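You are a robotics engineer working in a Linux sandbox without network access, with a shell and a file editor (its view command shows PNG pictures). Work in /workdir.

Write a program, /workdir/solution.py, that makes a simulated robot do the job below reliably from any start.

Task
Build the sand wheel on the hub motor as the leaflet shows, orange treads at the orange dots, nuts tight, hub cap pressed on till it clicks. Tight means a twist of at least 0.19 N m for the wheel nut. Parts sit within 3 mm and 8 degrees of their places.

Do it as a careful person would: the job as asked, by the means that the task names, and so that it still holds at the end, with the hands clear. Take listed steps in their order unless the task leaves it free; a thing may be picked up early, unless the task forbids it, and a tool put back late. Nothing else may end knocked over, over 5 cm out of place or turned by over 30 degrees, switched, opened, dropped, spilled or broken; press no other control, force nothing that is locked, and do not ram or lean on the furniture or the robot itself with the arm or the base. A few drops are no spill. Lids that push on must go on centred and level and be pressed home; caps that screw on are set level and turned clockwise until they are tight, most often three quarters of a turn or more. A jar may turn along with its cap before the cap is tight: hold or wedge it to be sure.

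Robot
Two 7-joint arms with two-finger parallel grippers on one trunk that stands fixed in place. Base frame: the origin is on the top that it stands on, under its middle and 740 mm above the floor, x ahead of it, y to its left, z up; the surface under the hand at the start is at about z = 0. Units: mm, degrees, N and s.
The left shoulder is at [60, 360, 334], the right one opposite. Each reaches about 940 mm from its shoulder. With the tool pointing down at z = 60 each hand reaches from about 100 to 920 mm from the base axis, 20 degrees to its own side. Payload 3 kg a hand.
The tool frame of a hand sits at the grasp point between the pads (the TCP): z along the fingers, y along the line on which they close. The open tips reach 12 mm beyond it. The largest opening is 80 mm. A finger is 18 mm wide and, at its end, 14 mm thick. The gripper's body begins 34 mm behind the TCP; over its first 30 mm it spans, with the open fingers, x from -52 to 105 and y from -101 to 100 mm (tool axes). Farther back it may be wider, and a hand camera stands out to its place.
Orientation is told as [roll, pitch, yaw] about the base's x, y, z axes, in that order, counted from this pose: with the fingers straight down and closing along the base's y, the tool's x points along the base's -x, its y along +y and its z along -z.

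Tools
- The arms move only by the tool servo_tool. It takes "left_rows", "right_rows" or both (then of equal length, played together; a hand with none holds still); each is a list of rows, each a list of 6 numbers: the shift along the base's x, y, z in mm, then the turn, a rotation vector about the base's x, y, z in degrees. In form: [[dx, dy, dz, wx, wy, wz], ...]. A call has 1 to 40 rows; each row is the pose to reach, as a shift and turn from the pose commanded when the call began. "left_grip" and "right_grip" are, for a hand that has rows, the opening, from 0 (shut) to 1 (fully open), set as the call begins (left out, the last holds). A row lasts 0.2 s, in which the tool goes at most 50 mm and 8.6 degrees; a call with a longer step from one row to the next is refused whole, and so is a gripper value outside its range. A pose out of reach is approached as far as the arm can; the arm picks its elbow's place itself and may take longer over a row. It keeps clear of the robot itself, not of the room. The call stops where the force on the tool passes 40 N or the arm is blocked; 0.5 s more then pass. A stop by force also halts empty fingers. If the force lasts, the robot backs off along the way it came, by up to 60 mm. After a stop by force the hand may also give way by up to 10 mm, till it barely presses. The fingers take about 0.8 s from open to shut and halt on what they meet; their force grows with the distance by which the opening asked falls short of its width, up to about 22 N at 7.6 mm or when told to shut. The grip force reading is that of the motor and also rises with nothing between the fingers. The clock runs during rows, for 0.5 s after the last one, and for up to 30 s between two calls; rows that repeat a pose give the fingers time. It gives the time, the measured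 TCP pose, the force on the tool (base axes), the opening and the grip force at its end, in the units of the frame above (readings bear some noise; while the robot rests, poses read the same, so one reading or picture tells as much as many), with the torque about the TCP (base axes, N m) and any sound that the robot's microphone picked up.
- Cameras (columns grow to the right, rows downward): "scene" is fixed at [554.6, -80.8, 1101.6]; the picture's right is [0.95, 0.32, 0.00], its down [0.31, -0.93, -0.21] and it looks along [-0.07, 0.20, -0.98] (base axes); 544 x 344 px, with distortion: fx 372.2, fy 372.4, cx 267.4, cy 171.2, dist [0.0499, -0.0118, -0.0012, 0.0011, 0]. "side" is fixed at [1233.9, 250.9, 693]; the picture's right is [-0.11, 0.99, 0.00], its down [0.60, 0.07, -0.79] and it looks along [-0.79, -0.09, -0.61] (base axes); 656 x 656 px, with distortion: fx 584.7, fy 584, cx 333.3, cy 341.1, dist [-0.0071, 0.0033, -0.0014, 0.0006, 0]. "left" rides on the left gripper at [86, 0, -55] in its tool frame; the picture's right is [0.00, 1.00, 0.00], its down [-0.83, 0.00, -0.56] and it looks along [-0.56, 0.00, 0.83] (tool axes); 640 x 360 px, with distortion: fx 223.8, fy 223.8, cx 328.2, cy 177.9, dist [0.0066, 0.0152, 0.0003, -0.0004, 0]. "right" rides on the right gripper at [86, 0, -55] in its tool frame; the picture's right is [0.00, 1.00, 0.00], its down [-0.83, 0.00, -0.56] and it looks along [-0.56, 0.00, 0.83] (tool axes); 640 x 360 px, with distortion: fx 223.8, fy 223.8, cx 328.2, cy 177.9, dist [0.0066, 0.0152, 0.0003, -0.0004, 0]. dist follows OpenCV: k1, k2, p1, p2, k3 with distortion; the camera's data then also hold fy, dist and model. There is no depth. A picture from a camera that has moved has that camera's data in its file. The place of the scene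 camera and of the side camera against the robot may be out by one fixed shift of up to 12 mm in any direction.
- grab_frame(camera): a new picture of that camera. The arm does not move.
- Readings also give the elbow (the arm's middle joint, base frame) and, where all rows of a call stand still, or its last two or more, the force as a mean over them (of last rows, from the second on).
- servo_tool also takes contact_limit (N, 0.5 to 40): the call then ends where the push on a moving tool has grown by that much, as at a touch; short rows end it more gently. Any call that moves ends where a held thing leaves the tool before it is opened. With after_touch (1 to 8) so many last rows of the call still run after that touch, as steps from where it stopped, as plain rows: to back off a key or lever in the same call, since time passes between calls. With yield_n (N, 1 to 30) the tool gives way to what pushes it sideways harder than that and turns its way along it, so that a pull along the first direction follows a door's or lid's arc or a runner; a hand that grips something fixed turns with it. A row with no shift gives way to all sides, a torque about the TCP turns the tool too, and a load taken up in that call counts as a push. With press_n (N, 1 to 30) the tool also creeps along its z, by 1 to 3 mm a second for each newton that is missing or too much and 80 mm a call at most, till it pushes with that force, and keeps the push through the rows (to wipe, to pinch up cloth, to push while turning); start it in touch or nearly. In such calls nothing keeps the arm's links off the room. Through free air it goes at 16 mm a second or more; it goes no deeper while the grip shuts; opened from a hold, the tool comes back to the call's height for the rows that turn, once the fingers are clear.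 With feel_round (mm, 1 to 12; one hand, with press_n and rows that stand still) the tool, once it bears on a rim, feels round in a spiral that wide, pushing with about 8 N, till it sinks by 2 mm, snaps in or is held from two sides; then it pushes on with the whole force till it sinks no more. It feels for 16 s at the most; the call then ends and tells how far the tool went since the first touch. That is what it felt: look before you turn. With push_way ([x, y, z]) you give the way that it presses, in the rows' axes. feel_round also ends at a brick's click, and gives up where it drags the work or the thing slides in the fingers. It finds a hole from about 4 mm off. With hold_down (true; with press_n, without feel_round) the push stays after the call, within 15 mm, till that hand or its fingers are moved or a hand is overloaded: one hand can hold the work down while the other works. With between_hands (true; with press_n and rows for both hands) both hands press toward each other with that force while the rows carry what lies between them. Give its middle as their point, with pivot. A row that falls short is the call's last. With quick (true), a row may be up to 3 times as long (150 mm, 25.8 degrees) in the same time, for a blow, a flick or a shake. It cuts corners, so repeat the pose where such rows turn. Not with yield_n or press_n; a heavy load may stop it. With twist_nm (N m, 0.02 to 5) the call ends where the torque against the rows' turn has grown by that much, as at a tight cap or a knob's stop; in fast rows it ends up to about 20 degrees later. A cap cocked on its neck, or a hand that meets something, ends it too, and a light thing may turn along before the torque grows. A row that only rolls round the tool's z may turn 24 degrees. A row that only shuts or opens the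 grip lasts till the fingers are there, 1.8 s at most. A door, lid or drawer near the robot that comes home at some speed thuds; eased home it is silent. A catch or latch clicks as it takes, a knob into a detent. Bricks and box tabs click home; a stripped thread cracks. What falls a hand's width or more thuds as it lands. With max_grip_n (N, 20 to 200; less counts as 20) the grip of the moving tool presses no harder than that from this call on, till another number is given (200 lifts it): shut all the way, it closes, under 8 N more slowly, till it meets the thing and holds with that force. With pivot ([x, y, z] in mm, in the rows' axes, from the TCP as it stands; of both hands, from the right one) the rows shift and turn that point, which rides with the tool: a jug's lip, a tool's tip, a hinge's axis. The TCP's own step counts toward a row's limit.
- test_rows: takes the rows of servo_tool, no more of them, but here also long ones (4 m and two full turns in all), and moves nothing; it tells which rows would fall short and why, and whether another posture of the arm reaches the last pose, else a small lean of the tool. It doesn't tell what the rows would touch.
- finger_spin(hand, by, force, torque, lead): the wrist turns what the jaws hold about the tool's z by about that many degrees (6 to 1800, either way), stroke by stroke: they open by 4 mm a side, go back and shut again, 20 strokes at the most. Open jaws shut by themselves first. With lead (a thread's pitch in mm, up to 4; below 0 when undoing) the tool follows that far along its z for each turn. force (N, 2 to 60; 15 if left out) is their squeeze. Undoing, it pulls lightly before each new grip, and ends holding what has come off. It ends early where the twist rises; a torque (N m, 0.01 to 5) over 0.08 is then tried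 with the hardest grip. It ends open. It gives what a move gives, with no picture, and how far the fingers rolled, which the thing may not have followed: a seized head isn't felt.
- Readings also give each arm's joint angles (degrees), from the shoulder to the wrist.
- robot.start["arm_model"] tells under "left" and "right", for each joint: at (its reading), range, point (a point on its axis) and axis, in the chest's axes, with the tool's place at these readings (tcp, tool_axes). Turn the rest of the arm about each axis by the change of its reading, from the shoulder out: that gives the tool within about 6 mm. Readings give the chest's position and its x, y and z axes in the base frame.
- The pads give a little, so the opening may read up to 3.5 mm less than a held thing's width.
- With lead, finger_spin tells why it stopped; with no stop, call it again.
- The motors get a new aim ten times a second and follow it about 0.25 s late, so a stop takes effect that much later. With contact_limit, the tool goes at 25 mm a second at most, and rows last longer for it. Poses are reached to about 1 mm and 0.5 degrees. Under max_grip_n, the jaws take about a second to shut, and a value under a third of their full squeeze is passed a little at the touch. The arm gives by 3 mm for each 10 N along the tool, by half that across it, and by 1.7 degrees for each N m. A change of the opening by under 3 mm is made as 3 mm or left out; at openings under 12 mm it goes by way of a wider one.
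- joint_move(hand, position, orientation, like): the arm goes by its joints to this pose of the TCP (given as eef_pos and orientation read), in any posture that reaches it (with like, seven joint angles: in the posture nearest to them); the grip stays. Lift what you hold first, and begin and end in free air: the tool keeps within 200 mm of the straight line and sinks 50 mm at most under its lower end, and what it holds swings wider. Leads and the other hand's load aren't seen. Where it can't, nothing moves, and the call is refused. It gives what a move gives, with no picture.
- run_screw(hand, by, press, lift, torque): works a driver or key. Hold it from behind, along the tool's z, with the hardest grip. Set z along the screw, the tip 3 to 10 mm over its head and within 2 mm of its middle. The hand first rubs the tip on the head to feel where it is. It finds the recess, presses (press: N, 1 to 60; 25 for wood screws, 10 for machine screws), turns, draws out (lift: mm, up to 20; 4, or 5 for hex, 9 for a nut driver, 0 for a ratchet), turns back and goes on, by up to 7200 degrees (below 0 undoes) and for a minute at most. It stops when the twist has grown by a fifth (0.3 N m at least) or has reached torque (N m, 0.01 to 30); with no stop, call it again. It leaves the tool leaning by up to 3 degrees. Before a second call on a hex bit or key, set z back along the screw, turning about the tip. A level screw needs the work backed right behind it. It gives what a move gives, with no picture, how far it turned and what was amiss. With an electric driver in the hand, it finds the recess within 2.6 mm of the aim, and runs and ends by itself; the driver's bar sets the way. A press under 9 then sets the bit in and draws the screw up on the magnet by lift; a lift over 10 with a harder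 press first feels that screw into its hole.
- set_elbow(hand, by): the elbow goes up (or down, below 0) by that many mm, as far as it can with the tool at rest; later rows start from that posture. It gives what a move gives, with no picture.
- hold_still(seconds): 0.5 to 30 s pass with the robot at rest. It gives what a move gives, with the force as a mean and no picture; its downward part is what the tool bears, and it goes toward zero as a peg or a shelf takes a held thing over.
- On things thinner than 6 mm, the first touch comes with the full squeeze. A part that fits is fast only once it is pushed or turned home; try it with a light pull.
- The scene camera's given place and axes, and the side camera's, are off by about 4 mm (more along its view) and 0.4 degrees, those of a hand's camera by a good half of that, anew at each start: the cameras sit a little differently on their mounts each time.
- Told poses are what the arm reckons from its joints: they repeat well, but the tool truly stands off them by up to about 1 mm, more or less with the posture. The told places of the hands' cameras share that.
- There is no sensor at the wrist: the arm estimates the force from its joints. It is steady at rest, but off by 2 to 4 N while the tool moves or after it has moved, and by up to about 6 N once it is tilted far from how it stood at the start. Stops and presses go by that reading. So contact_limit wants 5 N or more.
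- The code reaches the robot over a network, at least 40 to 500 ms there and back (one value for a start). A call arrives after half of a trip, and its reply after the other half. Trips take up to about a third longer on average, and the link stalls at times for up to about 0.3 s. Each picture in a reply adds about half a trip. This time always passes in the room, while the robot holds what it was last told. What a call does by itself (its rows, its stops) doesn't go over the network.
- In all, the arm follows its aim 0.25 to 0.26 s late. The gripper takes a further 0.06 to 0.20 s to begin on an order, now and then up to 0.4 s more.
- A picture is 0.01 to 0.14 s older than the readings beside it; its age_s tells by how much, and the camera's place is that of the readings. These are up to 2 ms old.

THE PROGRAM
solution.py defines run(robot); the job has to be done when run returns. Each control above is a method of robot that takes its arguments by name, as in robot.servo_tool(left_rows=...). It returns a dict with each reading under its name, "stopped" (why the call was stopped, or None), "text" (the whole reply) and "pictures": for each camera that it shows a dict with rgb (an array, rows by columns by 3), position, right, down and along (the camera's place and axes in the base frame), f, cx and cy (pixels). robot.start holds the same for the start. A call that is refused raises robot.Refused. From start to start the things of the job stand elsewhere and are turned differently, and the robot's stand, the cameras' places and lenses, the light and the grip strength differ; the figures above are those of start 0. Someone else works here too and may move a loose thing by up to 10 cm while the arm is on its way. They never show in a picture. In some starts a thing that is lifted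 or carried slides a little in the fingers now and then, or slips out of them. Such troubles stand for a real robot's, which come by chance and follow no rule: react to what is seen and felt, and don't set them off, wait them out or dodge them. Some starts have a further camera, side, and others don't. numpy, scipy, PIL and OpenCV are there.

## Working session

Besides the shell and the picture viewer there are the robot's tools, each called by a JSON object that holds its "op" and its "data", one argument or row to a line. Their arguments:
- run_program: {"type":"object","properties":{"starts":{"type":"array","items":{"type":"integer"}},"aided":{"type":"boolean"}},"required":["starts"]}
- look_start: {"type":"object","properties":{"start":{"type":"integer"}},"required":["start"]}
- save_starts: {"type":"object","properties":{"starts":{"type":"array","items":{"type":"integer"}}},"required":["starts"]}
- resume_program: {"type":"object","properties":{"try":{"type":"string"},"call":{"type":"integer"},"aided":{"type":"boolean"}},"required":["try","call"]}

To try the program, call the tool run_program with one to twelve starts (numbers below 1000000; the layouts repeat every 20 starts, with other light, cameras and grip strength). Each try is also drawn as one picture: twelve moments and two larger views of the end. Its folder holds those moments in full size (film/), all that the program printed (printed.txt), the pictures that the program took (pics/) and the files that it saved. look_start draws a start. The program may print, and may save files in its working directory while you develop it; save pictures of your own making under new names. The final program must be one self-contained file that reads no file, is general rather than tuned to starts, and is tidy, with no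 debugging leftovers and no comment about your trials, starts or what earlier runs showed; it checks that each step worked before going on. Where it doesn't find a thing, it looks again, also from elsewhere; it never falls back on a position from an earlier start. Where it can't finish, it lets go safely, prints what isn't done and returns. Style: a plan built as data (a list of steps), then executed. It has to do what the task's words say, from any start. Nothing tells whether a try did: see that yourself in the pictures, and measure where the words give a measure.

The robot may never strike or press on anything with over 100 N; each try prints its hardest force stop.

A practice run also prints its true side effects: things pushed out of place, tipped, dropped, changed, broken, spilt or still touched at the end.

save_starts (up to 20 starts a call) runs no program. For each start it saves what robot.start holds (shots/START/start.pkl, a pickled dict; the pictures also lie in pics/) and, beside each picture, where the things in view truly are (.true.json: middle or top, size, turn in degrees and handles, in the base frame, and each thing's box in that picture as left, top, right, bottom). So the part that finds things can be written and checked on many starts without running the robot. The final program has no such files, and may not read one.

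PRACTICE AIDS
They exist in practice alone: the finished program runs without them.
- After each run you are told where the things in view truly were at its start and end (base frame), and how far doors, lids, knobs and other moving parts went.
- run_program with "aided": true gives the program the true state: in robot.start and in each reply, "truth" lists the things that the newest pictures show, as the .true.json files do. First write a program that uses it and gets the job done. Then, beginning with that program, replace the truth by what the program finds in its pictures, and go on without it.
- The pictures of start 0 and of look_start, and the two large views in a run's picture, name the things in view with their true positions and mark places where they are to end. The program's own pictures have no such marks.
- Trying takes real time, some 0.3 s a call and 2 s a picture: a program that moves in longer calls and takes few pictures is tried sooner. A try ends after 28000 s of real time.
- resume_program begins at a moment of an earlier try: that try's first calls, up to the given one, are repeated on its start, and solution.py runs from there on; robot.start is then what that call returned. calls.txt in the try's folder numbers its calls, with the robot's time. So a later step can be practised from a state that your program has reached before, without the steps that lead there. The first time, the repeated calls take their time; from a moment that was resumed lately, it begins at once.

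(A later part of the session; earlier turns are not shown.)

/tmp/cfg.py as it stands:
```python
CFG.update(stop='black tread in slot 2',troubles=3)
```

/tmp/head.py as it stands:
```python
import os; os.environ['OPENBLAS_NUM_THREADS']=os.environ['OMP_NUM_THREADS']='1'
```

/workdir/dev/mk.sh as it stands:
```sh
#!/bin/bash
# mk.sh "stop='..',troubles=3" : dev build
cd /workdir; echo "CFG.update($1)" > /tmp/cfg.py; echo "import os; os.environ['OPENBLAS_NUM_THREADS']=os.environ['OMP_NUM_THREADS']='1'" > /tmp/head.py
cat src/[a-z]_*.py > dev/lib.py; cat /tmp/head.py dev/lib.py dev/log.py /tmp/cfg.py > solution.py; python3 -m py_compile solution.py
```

View /workdir/view/a.png

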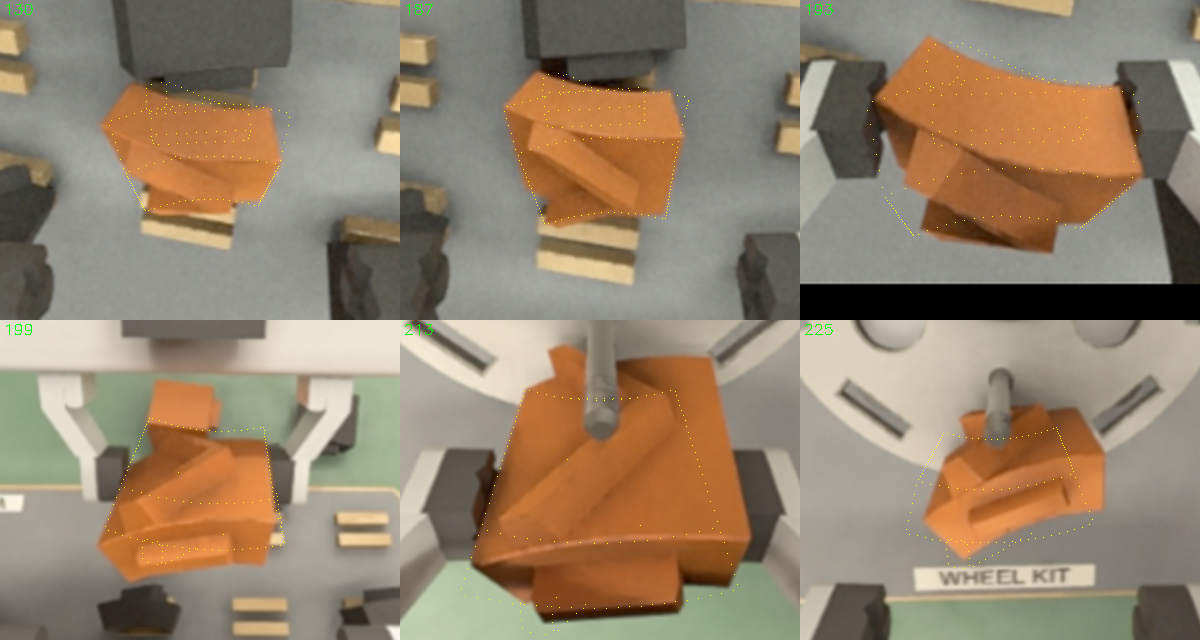

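```bash
cd /workdir && bash dev/mk.sh "stop='make room',troubles=3" && echo "Bench.take_stock=lambda s,views,low,high:log('   stock',len(views),'views',[v.n for v in views])" >> solution.py; free -m
```

```text
               total        used        free      shared  buff/cache   available
Mem:            3984         316        3526          13         363        3668
Swap:              0           0           0
```

{"op": "run_program", "data": {
  "starts": [20,21,22,23,24,25,26,27,28,29],
  "aided": true
}}

```text
start 20: the program ran to its end; ended at 104 s after 74 calls; force stops 0; side effects: none; picture: runs/021_start20/film.png
truly, at the start (base frame, mm): slotted rim middle [712.0, -38.0, 25.0], turned -160.0 degrees; orange tread middle [687.0, 90.0, 41.0], turned 90.0 degrees; black tread middle [770.0, 90.0, 41.0], turned 90.0 degrees; black tread middle [604.0, 89.0, 41.0], turned 90.0 degrees; orange tread middle [528.0, 149.0, 40.0], turned -65.0 degrees; black tread middle [806.0, 165.0, 40.0], turned -171.0 degrees; black tread middle [668.0, 245.0, 29.0], turned 127.0 degrees; orange tread middle [213.0, 89.0, 41.0], turned 90.0 degrees; black tread middle [296.0, 89.0, 41.0], turned 90.0 degrees; black tread middle [130.0, 89.0, 41.0], turned 90.0 degrees; outer rim middle [188.0, -38.0, 23.0], turned 165.0 degrees; wheel nut middle [308.0, 241.0, 12.0], turned 136.0 degrees; wheel nut middle [257.0, 186.0, 23.0], turned -176.0 degrees; wheel nut middle [164.0, 154.0, 23.0], turned -145.0 degrees; hub cap middle [80.0, 209.0, 12.0], turned 163.0 degrees; hub motor middle [450.0, 10.0, 71.0], turned -180.0 degrees
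truly, at the end (base frame, mm): slotted rim middle [712.0, -38.0, 25.0], turned -160.0 degrees; orange tread middle [687.0, 90.0, 41.0], turned 90.0 degrees; black tread middle [770.0, 90.0, 41.0], turned 90.0 degrees; black tread middle [604.0, 89.0, 41.0], turned 90.0 degrees; orange tread middle [528.0, 149.0, 40.0], turned -65.0 degrees; black tread middle [806.0, 165.0, 40.0], turned -171.0 degrees; black tread middle [668.0, 245.0, 29.0], turned 127.0 degrees; orange tread middle [213.0, 89.0, 41.0], turned 90.0 degrees; black tread middle [296.0, 89.0, 41.0], turned 90.0 degrees; black tread middle [130.0, 89.0, 41.0], turned 90.0 degrees; outer rim middle [188.0, -38.0, 23.0], turned 165.0 degrees; wheel nut middle [308.0, 241.0, 12.0], turned 136.0 degrees; wheel nut middle [257.0, 186.0, 23.0], turned -176.0 degrees; wheel nut middle [164.0, 154.0, 23.0], turned -145.0 degrees; hub cap middle [80.0, 209.0, 12.0], turned 163.0 degrees; duster middle [939.0, 107.0, 17.0], its own corners [[971.0, 78.0, 1.0], [849.0, 43.0, 4.0], [849.0, 72.0, 1.0], [983.0, 212.0, 2.0]], 33% lying open
done 3/28 troubles 0 cpu 5 real 73 MB 149

start 21: the program ran to its end; ended at 118 s after 74 calls; force stops 0; side effects: none; picture: runs/021_start21/film.png
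truly, at the start (base frame, mm): slotted rim middle [699.0, -35.0, 25.0], turned -81.0 degrees; orange tread middle [687.0, 89.0, 41.0], turned 90.0 degrees; black tread middle [770.0, 89.0, 41.0], turned 90.0 degrees; black tread middle [604.0, 89.0, 41.0], turned 90.0 degrees; orange tread middle [570.0, 239.0, 14.0], turned -14.0 degrees; black tread middle [776.0, 241.0, 14.0], turned -99.0 degrees; black tread middle [721.0, 206.0, 18.0], turned -114.0 degrees; orange tread middle [213.0, 89.0, 41.0], turned 90.0 degrees; black tread middle [296.0, 89.0, 41.0], turned 90.0 degrees; black tread middle [130.0, 89.0, 41.0], turned 90.0 degrees; outer rim middle [188.0, -38.0, 23.0], turned 165.0 degrees; wheel nut middle [278.0, 203.0, 12.0], turned 50.0 degrees; wheel nut middle [230.0, 130.0, 23.0], turned -92.0 degrees; wheel nut middle [208.0, 221.0, 12.0], turned 131.0 degrees; hub cap middle [53.0, 194.0, 12.0], turned -111.0 degrees; hub motor middle [450.0, 10.0, 71.0], turned 180.0 degrees
truly, at the end (base frame, mm): slotted rim middle [699.0, -35.0, 25.0], turned -81.0 degrees; orange tread middle [687.0, 89.0, 41.0], turned 90.0 degrees; black tread middle [770.0, 89.0, 41.0], turned 90.0 degrees; black tread middle [604.0, 89.0, 41.0], turned 90.0 degrees; orange tread middle [570.0, 239.0, 14.0], turned -14.0 degrees; black tread middle [776.0, 241.0, 14.0], turned -99.0 degrees; black tread middle [721.0, 206.0, 18.0], turned -114.0 degrees; orange tread middle [213.0, 89.0, 41.0], turned 90.0 degrees; black tread middle [296.0, 89.0, 41.0], turned 90.0 degrees; black tread middle [130.0, 89.0, 41.0], turned 90.0 degrees; outer rim middle [188.0, -38.0, 23.0], turned 165.0 degrees; wheel nut middle [278.0, 203.0, 12.0], turned 50.0 degrees; wheel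 nut middle [230.0, 130.0, 23.0], turned -92.0 degrees; wheel nut middle [208.0, 221.0, 12.0], turned 131.0 degrees; hub cap middle [53.0, 194.0, 12.0], turned -111.0 degrees; duster middle [939.0, 106.0, 17.0], its own corners [[972.0, 78.0, 1.0], [849.0, 43.0, 4.0], [849.0, 72.0, 1.0], [983.0, 211.0, 2.0]], 33% lying open
done 3/28 troubles 0 cpu 5 real 81 MB 150

start 22: the program ran to its end; ended at 97 s after 74 calls; force stops 0; side effects: none; picture: runs/021_start22/film.png
truly, at the start (base frame, mm): slotted rim middle [712.0, -38.0, 25.0], turned -160.0 degrees; orange tread middle [687.0, 89.0, 41.0], turned 90.0 degrees; black tread middle [770.0, 89.0, 41.0], turned 90.0 degrees; black tread middle [552.0, 53.0, 40.0], turned -160.0 degrees; orange tread middle [636.0, 175.0, 40.0], turned -123.0 degrees; black tread middle [750.0, 235.0, 14.0], turned 149.0 degrees; black tread middle [698.0, 244.0, 24.0], turned 9.0 degrees; orange tread middle [213.0, 89.0, 41.0], turned 90.0 degrees; black tread middle [296.0, 89.0, 41.0], turned 90.0 degrees; black tread middle [130.0, 89.0, 41.0], turned 90.0 degrees; outer rim middle [188.0, -38.0, 23.0], turned 165.0 degrees; wheel nut middle [297.0, 174.0, 23.0], turned 57.0 degrees; wheel nut middle [258.0, 249.0, 12.0], turned -105.0 degrees; wheel nut middle [170.0, 143.0, 23.0], turned 64.0 degrees; hub cap middle [71.0, 176.0, 12.0], turned -40.0 degrees; hub motor middle [450.0, 10.0, 71.0], turned 180.0 degrees
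truly, at the end (base frame, mm): slotted rim middle [712.0, -38.0, 25.0], turned -160.0 degrees; orange tread middle [687.0, 89.0, 41.0], turned 90.0 degrees; black tread middle [770.0, 89.0, 41.0], turned 90.0 degrees; black tread middle [552.0, 53.0, 40.0], turned -160.0 degrees; orange tread middle [636.0, 175.0, 40.0], turned -123.0 degrees; black tread middle [750.0, 235.0, 14.0], turned 149.0 degrees; black tread middle [698.0, 244.0, 24.0], turned 9.0 degrees; orange tread middle [213.0, 89.0, 41.0], turned 90.0 degrees; black tread middle [296.0, 89.0, 41.0], turned 90.0 degrees; black tread middle [130.0, 89.0, 41.0], turned 90.0 degrees; outer rim middle [188.0, -38.0, 23.0], turned 165.0 degrees; wheel nut middle [297.0, 174.0, 23.0], turned 57.0 degrees; wheel nut middle [258.0, 249.0, 12.0], turned -105.0 degrees; wheel nut middle [170.0, 143.0, 23.0], turned 64.0 degrees; hub cap middle [71.0, 176.0, 12.0], turned -40.0 degrees; duster middle [939.0, 106.0, 17.0], its own corners [[972.0, 78.0, 1.0], [849.0, 43.0, 4.0], [849.0, 72.0, 1.0], [983.0, 211.0, 2.0]], 33% lying open
done 3/28 troubles 0 cpu 5 real 71 MB 149

start 23: the program ran to its end; ended at 108 s after 74 calls; force stops 0; side effects: none; picture: runs/021_start23/film.png
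truly, at the start (base frame, mm): slotted rim middle [712.0, -38.0, 25.0], turned -160.0 degrees; orange tread middle [687.0, 89.0, 41.0], turned 90.0 degrees; black tread middle [770.0, 89.0, 41.0], turned 90.0 degrees; black tread middle [556.0, 39.0, 40.0], turned -177.0 degrees; orange tread middle [599.0, 212.0, 29.0], turned 114.0 degrees; black tread middle [866.0, 189.0, 15.0], turned 99.0 degrees; black tread middle [655.0, 225.0, 14.0], turned -124.0 degrees; orange tread middle [213.0, 89.0, 41.0], turned 90.0 degrees; black tread middle [322.0, 43.0, 40.0], turned 19.0 degrees; black tread middle [130.0, 89.0, 41.0], turned 90.0 degrees; outer rim middle [188.0, -38.0, 23.0], turned 165.0 degrees; wheel nut middle [302.0, 181.0, 23.0], turned -135.0 degrees; wheel nut middle [277.0, 128.0, 23.0], turned 157.0 degrees; wheel nut middle [218.0, 252.0, 12.0], turned 61.0 degrees; hub cap middle [138.0, 247.0, 12.0], turned -103.0 degrees; wheel leaflet middle [432.0, -275.0, 133.0], turned 172.0 degrees
truly, at the end (base frame, mm): slotted rim middle [712.0, -38.0, 25.0], turned -160.0 degrees; orange tread middle [687.0, 89.0, 41.0], turned 90.0 degrees; black tread middle [770.0, 89.0, 41.0], turned 90.0 degrees; black tread middle [556.0, 39.0, 40.0], turned -177.0 degrees; orange tread middle [599.0, 212.0, 29.0], turned 114.0 degrees; black tread middle [866.0, 189.0, 15.0], turned 99.0 degrees; black tread middle [655.0, 225.0, 14.0], turned -124.0 degrees; orange tread middle [213.0, 89.0, 41.0], turned 90.0 degrees; black tread middle [322.0, 43.0, 40.0], turned 19.0 degrees; black tread middle [130.0, 89.0, 41.0], turned 90.0 degrees; outer rim middle [188.0, -38.0, 23.0], turned 165.0 degrees; wheel nut middle [302.0, 181.0, 23.0], turned -135.0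 degrees; wheel nut middle [277.0, 128.0, 23.0], turned 157.0 degrees; wheel nut middle [218.0, 252.0, 12.0], turned 61.0 degrees; hub cap middle [138.0, 247.0, 12.0], turned -103.0 degrees; duster middle [940.0, 106.0, 17.0], its own corners [[972.0, 78.0, 1.0], [849.0, 43.0, 4.0], [850.0, 72.0, 1.0], [983.0, 211.0, 1.0]], 32% lying open
done 3/28 troubles 0 cpu 5 real 76 MB 149

start 24: the program ran to its end; ended at 120 s after 74 calls; force stops 0; side effects: none; picture: runs/021_start24/film.png
truly, at the start (base frame, mm): slotted rim middle [712.0, -38.0, 25.0], turned -160.0 degrees; orange tread middle [687.0, 90.0, 41.0], turned 90.0 degrees; black tread middle [770.0, 90.0, 41.0], turned 90.0 degrees; black tread middle [554.0, 89.0, 40.0], turned 32.0 degrees; orange tread middle [532.0, 234.0, 29.0], turned -49.0 degrees; black tread middle [788.0, 215.0, 16.0], turned 89.0 degrees; black tread middle [707.0, 297.0, 14.0], turned 91.0 degrees; orange tread middle [213.0, 89.0, 41.0], turned 90.0 degrees; black tread middle [296.0, 89.0, 41.0], turned 90.0 degrees; black tread middle [130.0, 89.0, 41.0], turned 90.0 degrees; outer rim middle [188.0, -38.0, 23.0], turned 165.0 degrees; wheel nut middle [298.0, 181.0, 23.0], turned -148.0 degrees; wheel nut middle [230.0, 239.0, 12.0], turned 90.0 degrees; wheel nut middle [186.0, 179.0, 23.0], turned -78.0 degrees; hub cap middle [128.0, 208.0, 12.0], turned 86.0 degrees; hub motor middle [450.0, 10.0, 71.0], turned -180.0 degrees
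truly, at the end (base frame, mm): slotted rim middle [712.0, -38.0, 25.0], turned -160.0 degrees; orange tread middle [687.0, 90.0, 41.0], turned 90.0 degrees; black tread middle [770.0, 90.0, 41.0], turned 90.0 degrees; black tread middle [554.0, 89.0, 40.0], turned 32.0 degrees; orange tread middle [532.0, 234.0, 29.0], turned -49.0 degrees; black tread middle [788.0, 215.0, 16.0], turned 89.0 degrees; black tread middle [707.0, 297.0, 14.0], turned 91.0 degrees; orange tread middle [213.0, 89.0, 41.0], turned 90.0 degrees; black tread middle [296.0, 89.0, 41.0], turned 90.0 degrees; black tread middle [130.0, 89.0, 41.0], turned 90.0 degrees; outer rim middle [188.0, -38.0, 23.0], turned 165.0 degrees; wheel nut middle [298.0, 181.0, 23.0], turned -148.0 degrees; wheel nut middle [230.0, 239.0, 12.0], turned 90.0 degrees; wheel nut middle [186.0, 179.0, 23.0], turned -78.0 degrees; hub cap middle [128.0, 208.0, 12.0], turned 86.0 degrees; duster middle [939.0, 107.0, 17.0], its own corners [[971.0, 78.0, 1.0], [849.0, 43.0, 4.0], [849.0, 72.0, 1.0], [983.0, 212.0, 2.0]], 33% lying open
done 3/28 troubles 0 cpu 5 real 84 MB 149

start 25: the program ran to its end; ended at 109 s after 74 calls; force stops 0; side effects: none; picture: runs/021_start25/film.png
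truly, at the start (base frame, mm): slotted rim middle [763.0, -98.0, 25.0], turned -5.0 degrees; orange tread middle [682.0, 132.0, 32.0], turned -94.0 degrees; black tread middle [770.0, 89.0, 41.0], turned 90.0 degrees; black tread middle [604.0, 89.0, 41.0], turned 90.0 degrees; orange tread middle [538.0, 246.0, 29.0], turned -116.0 degrees; black tread middle [765.0, 209.0, 29.0], turned 90.0 degrees; black tread middle [618.0, 247.0, 14.0], turned 96.0 degrees; orange tread middle [213.0, 89.0, 41.0], turned 90.0 degrees; black tread middle [296.0, 89.0, 41.0], turned 90.0 degrees; black tread middle [130.0, 89.0, 41.0], turned 90.0 degrees; outer rim middle [188.0, -38.0, 23.0], turned 165.0 degrees; wheel nut middle [315.0, 152.0, 23.0], turned 180.0 degrees; wheel nut middle [253.0, 248.0, 12.0], turned -115.0 degrees; wheel nut middle [202.0, 182.0, 23.0], turned -46.0 degrees; hub cap middle [43.0, 138.0, 12.0], turned -143.0 degrees; wheel leaflet middle [437.0, -252.0, 133.0], turned 180.0 degrees
truly, at the end (base frame, mm): slotted rim middle [763.0, -98.0, 25.0], turned -5.0 degrees; orange tread middle [682.0, 132.0, 32.0], turned -94.0 degrees; black tread middle [770.0, 89.0, 41.0], turned 90.0 degrees; black tread middle [604.0, 89.0, 41.0], turned 90.0 degrees; orange tread middle [538.0, 246.0, 29.0], turned -116.0 degrees; black tread middle [765.0, 209.0, 29.0], turned 90.0 degrees; black tread middle [618.0, 247.0, 14.0], turned 96.0 degrees; orange tread middle [213.0, 89.0, 41.0], turned 90.0 degrees; black tread middle [296.0, 89.0, 41.0], turned 90.0 degrees; black tread middle [130.0, 89.0, 41.0], turned 90.0 degrees; outer rim middle [188.0, -38.0, 23.0], turned 165.0 degrees; wheel nut middle [315.0, 152.0, 23.0], turned 180.0 degrees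; wheel nut middle [253.0, 248.0, 12.0], turned -115.0 degrees; wheel nut middle [202.0, 182.0, 23.0], turned -46.0 degrees; hub cap middle [43.0, 138.0, 12.0], turned -143.0 degrees; duster middle [939.0, 106.0, 17.0], its own corners [[972.0, 78.0, 1.0], [849.0, 43.0, 4.0], [849.0, 72.0, 1.0], [983.0, 211.0, 2.0]], 33% lying open
done 3/28 troubles 0 cpu 6 real 79 MB 149

start 26: the program ran to its end; ended at 93 s after 74 calls; force stops 0; side effects: none; picture: runs/021_start26/film.png
truly, at the start (base frame, mm): slotted rim middle [712.0, -38.0, 25.0], turned -160.0 degrees; orange tread middle [687.0, 89.0, 41.0], turned 90.0 degrees; black tread middle [770.0, 89.0, 41.0], turned 90.0 degrees; black tread middle [571.0, 61.0, 40.0], turned -157.0 degrees; orange tread middle [618.0, 209.0, 29.0], turned -135.0 degrees; black tread middle [807.0, 169.0, 40.0], turned -170.0 degrees; black tread middle [672.0, 232.0, 14.0], turned 180.0 degrees; orange tread middle [213.0, 89.0, 41.0], turned 90.0 degrees; black tread middle [296.0, 89.0, 41.0], turned 90.0 degrees; black tread middle [130.0, 89.0, 41.0], turned 90.0 degrees; outer rim middle [188.0, -38.0, 23.0], turned 165.0 degrees; wheel nut middle [295.0, 140.0, 23.0], turned -173.0 degrees; wheel nut middle [255.0, 152.0, 23.0], turned 180.0 degrees; wheel nut middle [195.0, 226.0, 12.0], turned 90.0 degrees; hub cap middle [66.0, 125.0, 12.0], turned -37.0 degrees; wheel leaflet middle [443.0, -269.0, 133.0], turned -175.0 degrees
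truly, at the end (base frame, mm): slotted rim middle [712.0, -38.0, 25.0], turned -160.0 degrees; orange tread middle [687.0, 89.0, 41.0], turned 90.0 degrees; black tread middle [770.0, 89.0, 41.0], turned 90.0 degrees; black tread middle [571.0, 61.0, 40.0], turned -157.0 degrees; orange tread middle [618.0, 209.0, 29.0], turned -135.0 degrees; black tread middle [807.0, 169.0, 40.0], turned -170.0 degrees; black tread middle [672.0, 232.0, 14.0], turned 180.0 degrees; orange tread middle [213.0, 89.0, 41.0], turned 90.0 degrees; black tread middle [296.0, 89.0, 41.0], turned 90.0 degrees; black tread middle [130.0, 89.0, 41.0], turned 90.0 degrees; outer rim middle [188.0, -38.0, 23.0], turned 165.0 degrees; wheel nut middle [295.0, 140.0, 23.0], turned -173.0 degrees; wheel nut middle [255.0, 152.0, 23.0], turned 180.0 degrees; wheel nut middle [195.0, 226.0, 12.0], turned 90.0 degrees; hub cap middle [66.0, 125.0, 12.0], turned -37.0 degrees; duster middle [939.0, 106.0, 17.0], its own corners [[972.0, 78.0, 1.0], [849.0, 43.0, 4.0], [849.0, 72.0, 1.0], [983.0, 211.0, 2.0]], 33% lying open
done 3/28 troubles 0 cpu 5 real 70 MB 148

start 27: the program ran to its end; ended at 103 s after 74 calls; force stops 0; side effects: none; picture: runs/021_start27/film.png
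truly, at the start (base frame, mm): slotted rim middle [712.0, -38.0, 25.0], turned -160.0 degrees; orange tread middle [687.0, 89.0, 41.0], turned 90.0 degrees; black tread middle [770.0, 89.0, 41.0], turned 90.0 degrees; black tread middle [537.0, 98.0, 25.0], turned -168.0 degrees; orange tread middle [479.0, 234.0, 14.0], turned -95.0 degrees; black tread middle [734.0, 242.0, 14.0], turned 15.0 degrees; black tread middle [682.0, 246.0, 14.0], turned 134.0 degrees; orange tread middle [213.0, 89.0, 41.0], turned 90.0 degrees; black tread middle [296.0, 89.0, 41.0], turned 90.0 degrees; black tread middle [130.0, 89.0, 41.0], turned 90.0 degrees; outer rim middle [188.0, -38.0, 23.0], turned 165.0 degrees; wheel nut middle [315.0, 152.0, 23.0], turned 180.0 degrees; wheel nut middle [260.0, 134.0, 23.0], turned 166.0 degrees; wheel nut middle [221.0, 209.0, 12.0], turned -51.0 degrees; hub cap middle [73.0, 232.0, 12.0], turned -172.0 degrees; wheel leaflet middle [464.0, -259.0, 133.0], turned -175.0 degrees
truly, at the end (base frame, mm): slotted rim middle [712.0, -38.0, 25.0], turned -160.0 degrees; orange tread middle [687.0, 89.0, 41.0], turned 90.0 degrees; black tread middle [770.0, 89.0, 41.0], turned 90.0 degrees; black tread middle [537.0, 98.0, 25.0], turned -168.0 degrees; orange tread middle [479.0, 234.0, 14.0], turned -95.0 degrees; black tread middle [734.0, 242.0, 14.0], turned 15.0 degrees; black tread middle [682.0, 246.0, 14.0], turned 134.0 degrees; orange tread middle [213.0, 89.0, 41.0], turned 90.0 degrees; black tread middle [296.0, 89.0, 41.0], turned 90.0 degrees; black tread middle [130.0, 89.0, 41.0], turned 90.0 degrees; outer rim middle [188.0, -38.0, 23.0], turned 165.0 degrees; wheel nut middle [315.0, 152.0, 23.0], turned 180.0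 degrees; wheel nut middle [260.0, 134.0, 23.0], turned 166.0 degrees; wheel nut middle [221.0, 209.0, 12.0], turned -51.0 degrees; hub cap middle [73.0, 232.0, 12.0], turned -172.0 degrees; duster middle [939.0, 106.0, 17.0], its own corners [[972.0, 78.0, 1.0], [849.0, 43.0, 4.0], [849.0, 72.0, 1.0], [983.0, 211.0, 2.0]], 33% lying open
done 3/28 troubles 0 cpu 5 real 75 MB 149

start 28: the program ran to its end; ended at 108 s after 74 calls; force stops 0; side effects: none; picture: runs/021_start28/film.png
truly, at the start (base frame, mm): slotted rim middle [739.0, -32.0, 25.0], turned 179.0 degrees; orange tread middle [687.0, 90.0, 41.0], turned 90.0 degrees; black tread middle [770.0, 90.0, 41.0], turned 90.0 degrees; black tread middle [570.0, 50.0, 40.0], turned -118.0 degrees; orange tread middle [621.0, 224.0, 18.0], turned -104.0 degrees; black tread middle [740.0, 208.0, 16.0], turned -12.0 degrees; black tread middle [660.0, 200.0, 33.0], turned -40.0 degrees; orange tread middle [213.0, 89.0, 41.0], turned 90.0 degrees; black tread middle [296.0, 89.0, 41.0], turned 90.0 degrees; black tread middle [130.0, 89.0, 41.0], turned 90.0 degrees; outer rim middle [199.0, -38.0, 23.0], turned -6.0 degrees; wheel nut middle [312.0, 235.0, 12.0], turned -27.0 degrees; wheel nut middle [239.0, 159.0, 23.0], turned -24.0 degrees; wheel nut middle [212.0, 206.0, 12.0], turned -21.0 degrees; hub cap middle [147.0, 204.0, 14.0], turned 61.0 degrees; wheel leaflet middle [540.0, -268.0, 133.0], turned -178.0 degrees
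truly, at the end (base frame, mm): slotted rim middle [739.0, -32.0, 25.0], turned 179.0 degrees; orange tread middle [687.0, 90.0, 41.0], turned 90.0 degrees; black tread middle [770.0, 90.0, 41.0], turned 90.0 degrees; black tread middle [570.0, 50.0, 40.0], turned -118.0 degrees; orange tread middle [621.0, 224.0, 18.0], turned -104.0 degrees; black tread middle [740.0, 208.0, 16.0], turned -12.0 degrees; black tread middle [660.0, 200.0, 33.0], turned -40.0 degrees; orange tread middle [213.0, 89.0, 41.0], turned 90.0 degrees; black tread middle [296.0, 89.0, 41.0], turned 90.0 degrees; black tread middle [130.0, 89.0, 41.0], turned 90.0 degrees; outer rim middle [199.0, -38.0, 23.0], turned -6.0 degrees; wheel nut middle [312.0, 235.0, 12.0], turned -27.0 degrees; wheel nut middle [239.0, 159.0, 23.0], turned -24.0 degrees; wheel nut middle [212.0, 206.0, 12.0], turned -21.0 degrees; hub cap middle [147.0, 204.0, 14.0], turned 61.0 degrees; duster middle [939.0, 107.0, 17.0], its own corners [[971.0, 78.0, 1.0], [849.0, 43.0, 4.0], [849.0, 72.0, 1.0], [983.0, 212.0, 2.0]], 33% lying open
done 3/28 troubles 0 cpu 5 real 79 MB 149

start 29: the program ran to its end; ended at 98 s after 74 calls; force stops 0; side effects: none; picture: runs/021_start29/film.png
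truly, at the start (base frame, mm): slotted rim middle [731.0, -40.0, 25.0], turned -93.0 degrees; orange tread middle [685.0, 88.0, 41.0], turned 90.0 degrees; black tread middle [770.0, 89.0, 41.0], turned 93.0 degrees; black tread middle [558.0, 57.0, 40.0], turned 49.0 degrees; orange tread middle [575.0, 204.0, 16.0], turned -58.0 degrees; black tread middle [729.0, 115.0, 31.0], turned 58.0 degrees; black tread middle [736.0, 239.0, 14.0], turned -176.0 degrees; orange tread middle [213.0, 89.0, 41.0], turned 90.0 degrees; black tread middle [296.0, 89.0, 41.0], turned 90.0 degrees; black tread middle [130.0, 89.0, 41.0], turned 90.0 degrees; outer rim middle [188.0, -38.0, 23.0], turned 165.0 degrees; wheel nut middle [315.0, 152.0, 23.0], turned 180.0 degrees; wheel nut middle [277.0, 220.0, 12.0], turned -68.0 degrees; wheel nut middle [218.0, 211.0, 12.0], turned 70.0 degrees; hub cap middle [42.0, 161.0, 12.0], turned 150.0 degrees; hub motor middle [450.0, 10.0, 71.0], turned -180.0 degrees
truly, at the end (base frame, mm): slotted rim middle [731.0, -40.0, 25.0], turned -93.0 degrees; orange tread middle [685.0, 88.0, 41.0], turned 90.0 degrees; black tread middle [770.0, 89.0, 41.0], turned 93.0 degrees; black tread middle [558.0, 57.0, 40.0], turned 49.0 degrees; orange tread middle [575.0, 204.0, 16.0], turned -58.0 degrees; black tread middle [729.0, 115.0, 31.0], turned 58.0 degrees; black tread middle [736.0, 239.0, 14.0], turned -176.0 degrees; orange tread middle [213.0, 89.0, 41.0], turned 90.0 degrees; black tread middle [296.0, 89.0, 41.0], turned 90.0 degrees; black tread middle [130.0, 89.0, 41.0], turned 90.0 degrees; outer rim middle [188.0, -38.0, 23.0], turned 165.0 degrees; wheel nut middle [315.0, 152.0, 23.0], turned 180.0 degrees; wheel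 nut middle [277.0, 220.0, 12.0], turned -68.0 degrees; wheel nut middle [218.0, 211.0, 12.0], turned 70.0 degrees; hub cap middle [42.0, 161.0, 12.0], turned 150.0 degrees; duster middle [939.0, 106.0, 17.0], its own corners [[972.0, 78.0, 1.0], [849.0, 43.0, 4.0], [849.0, 72.0, 1.0], [983.0, 211.0, 2.0]], 33% lying open
done 3/28 troubles 0 cpu 5 real 71 MB 149
```

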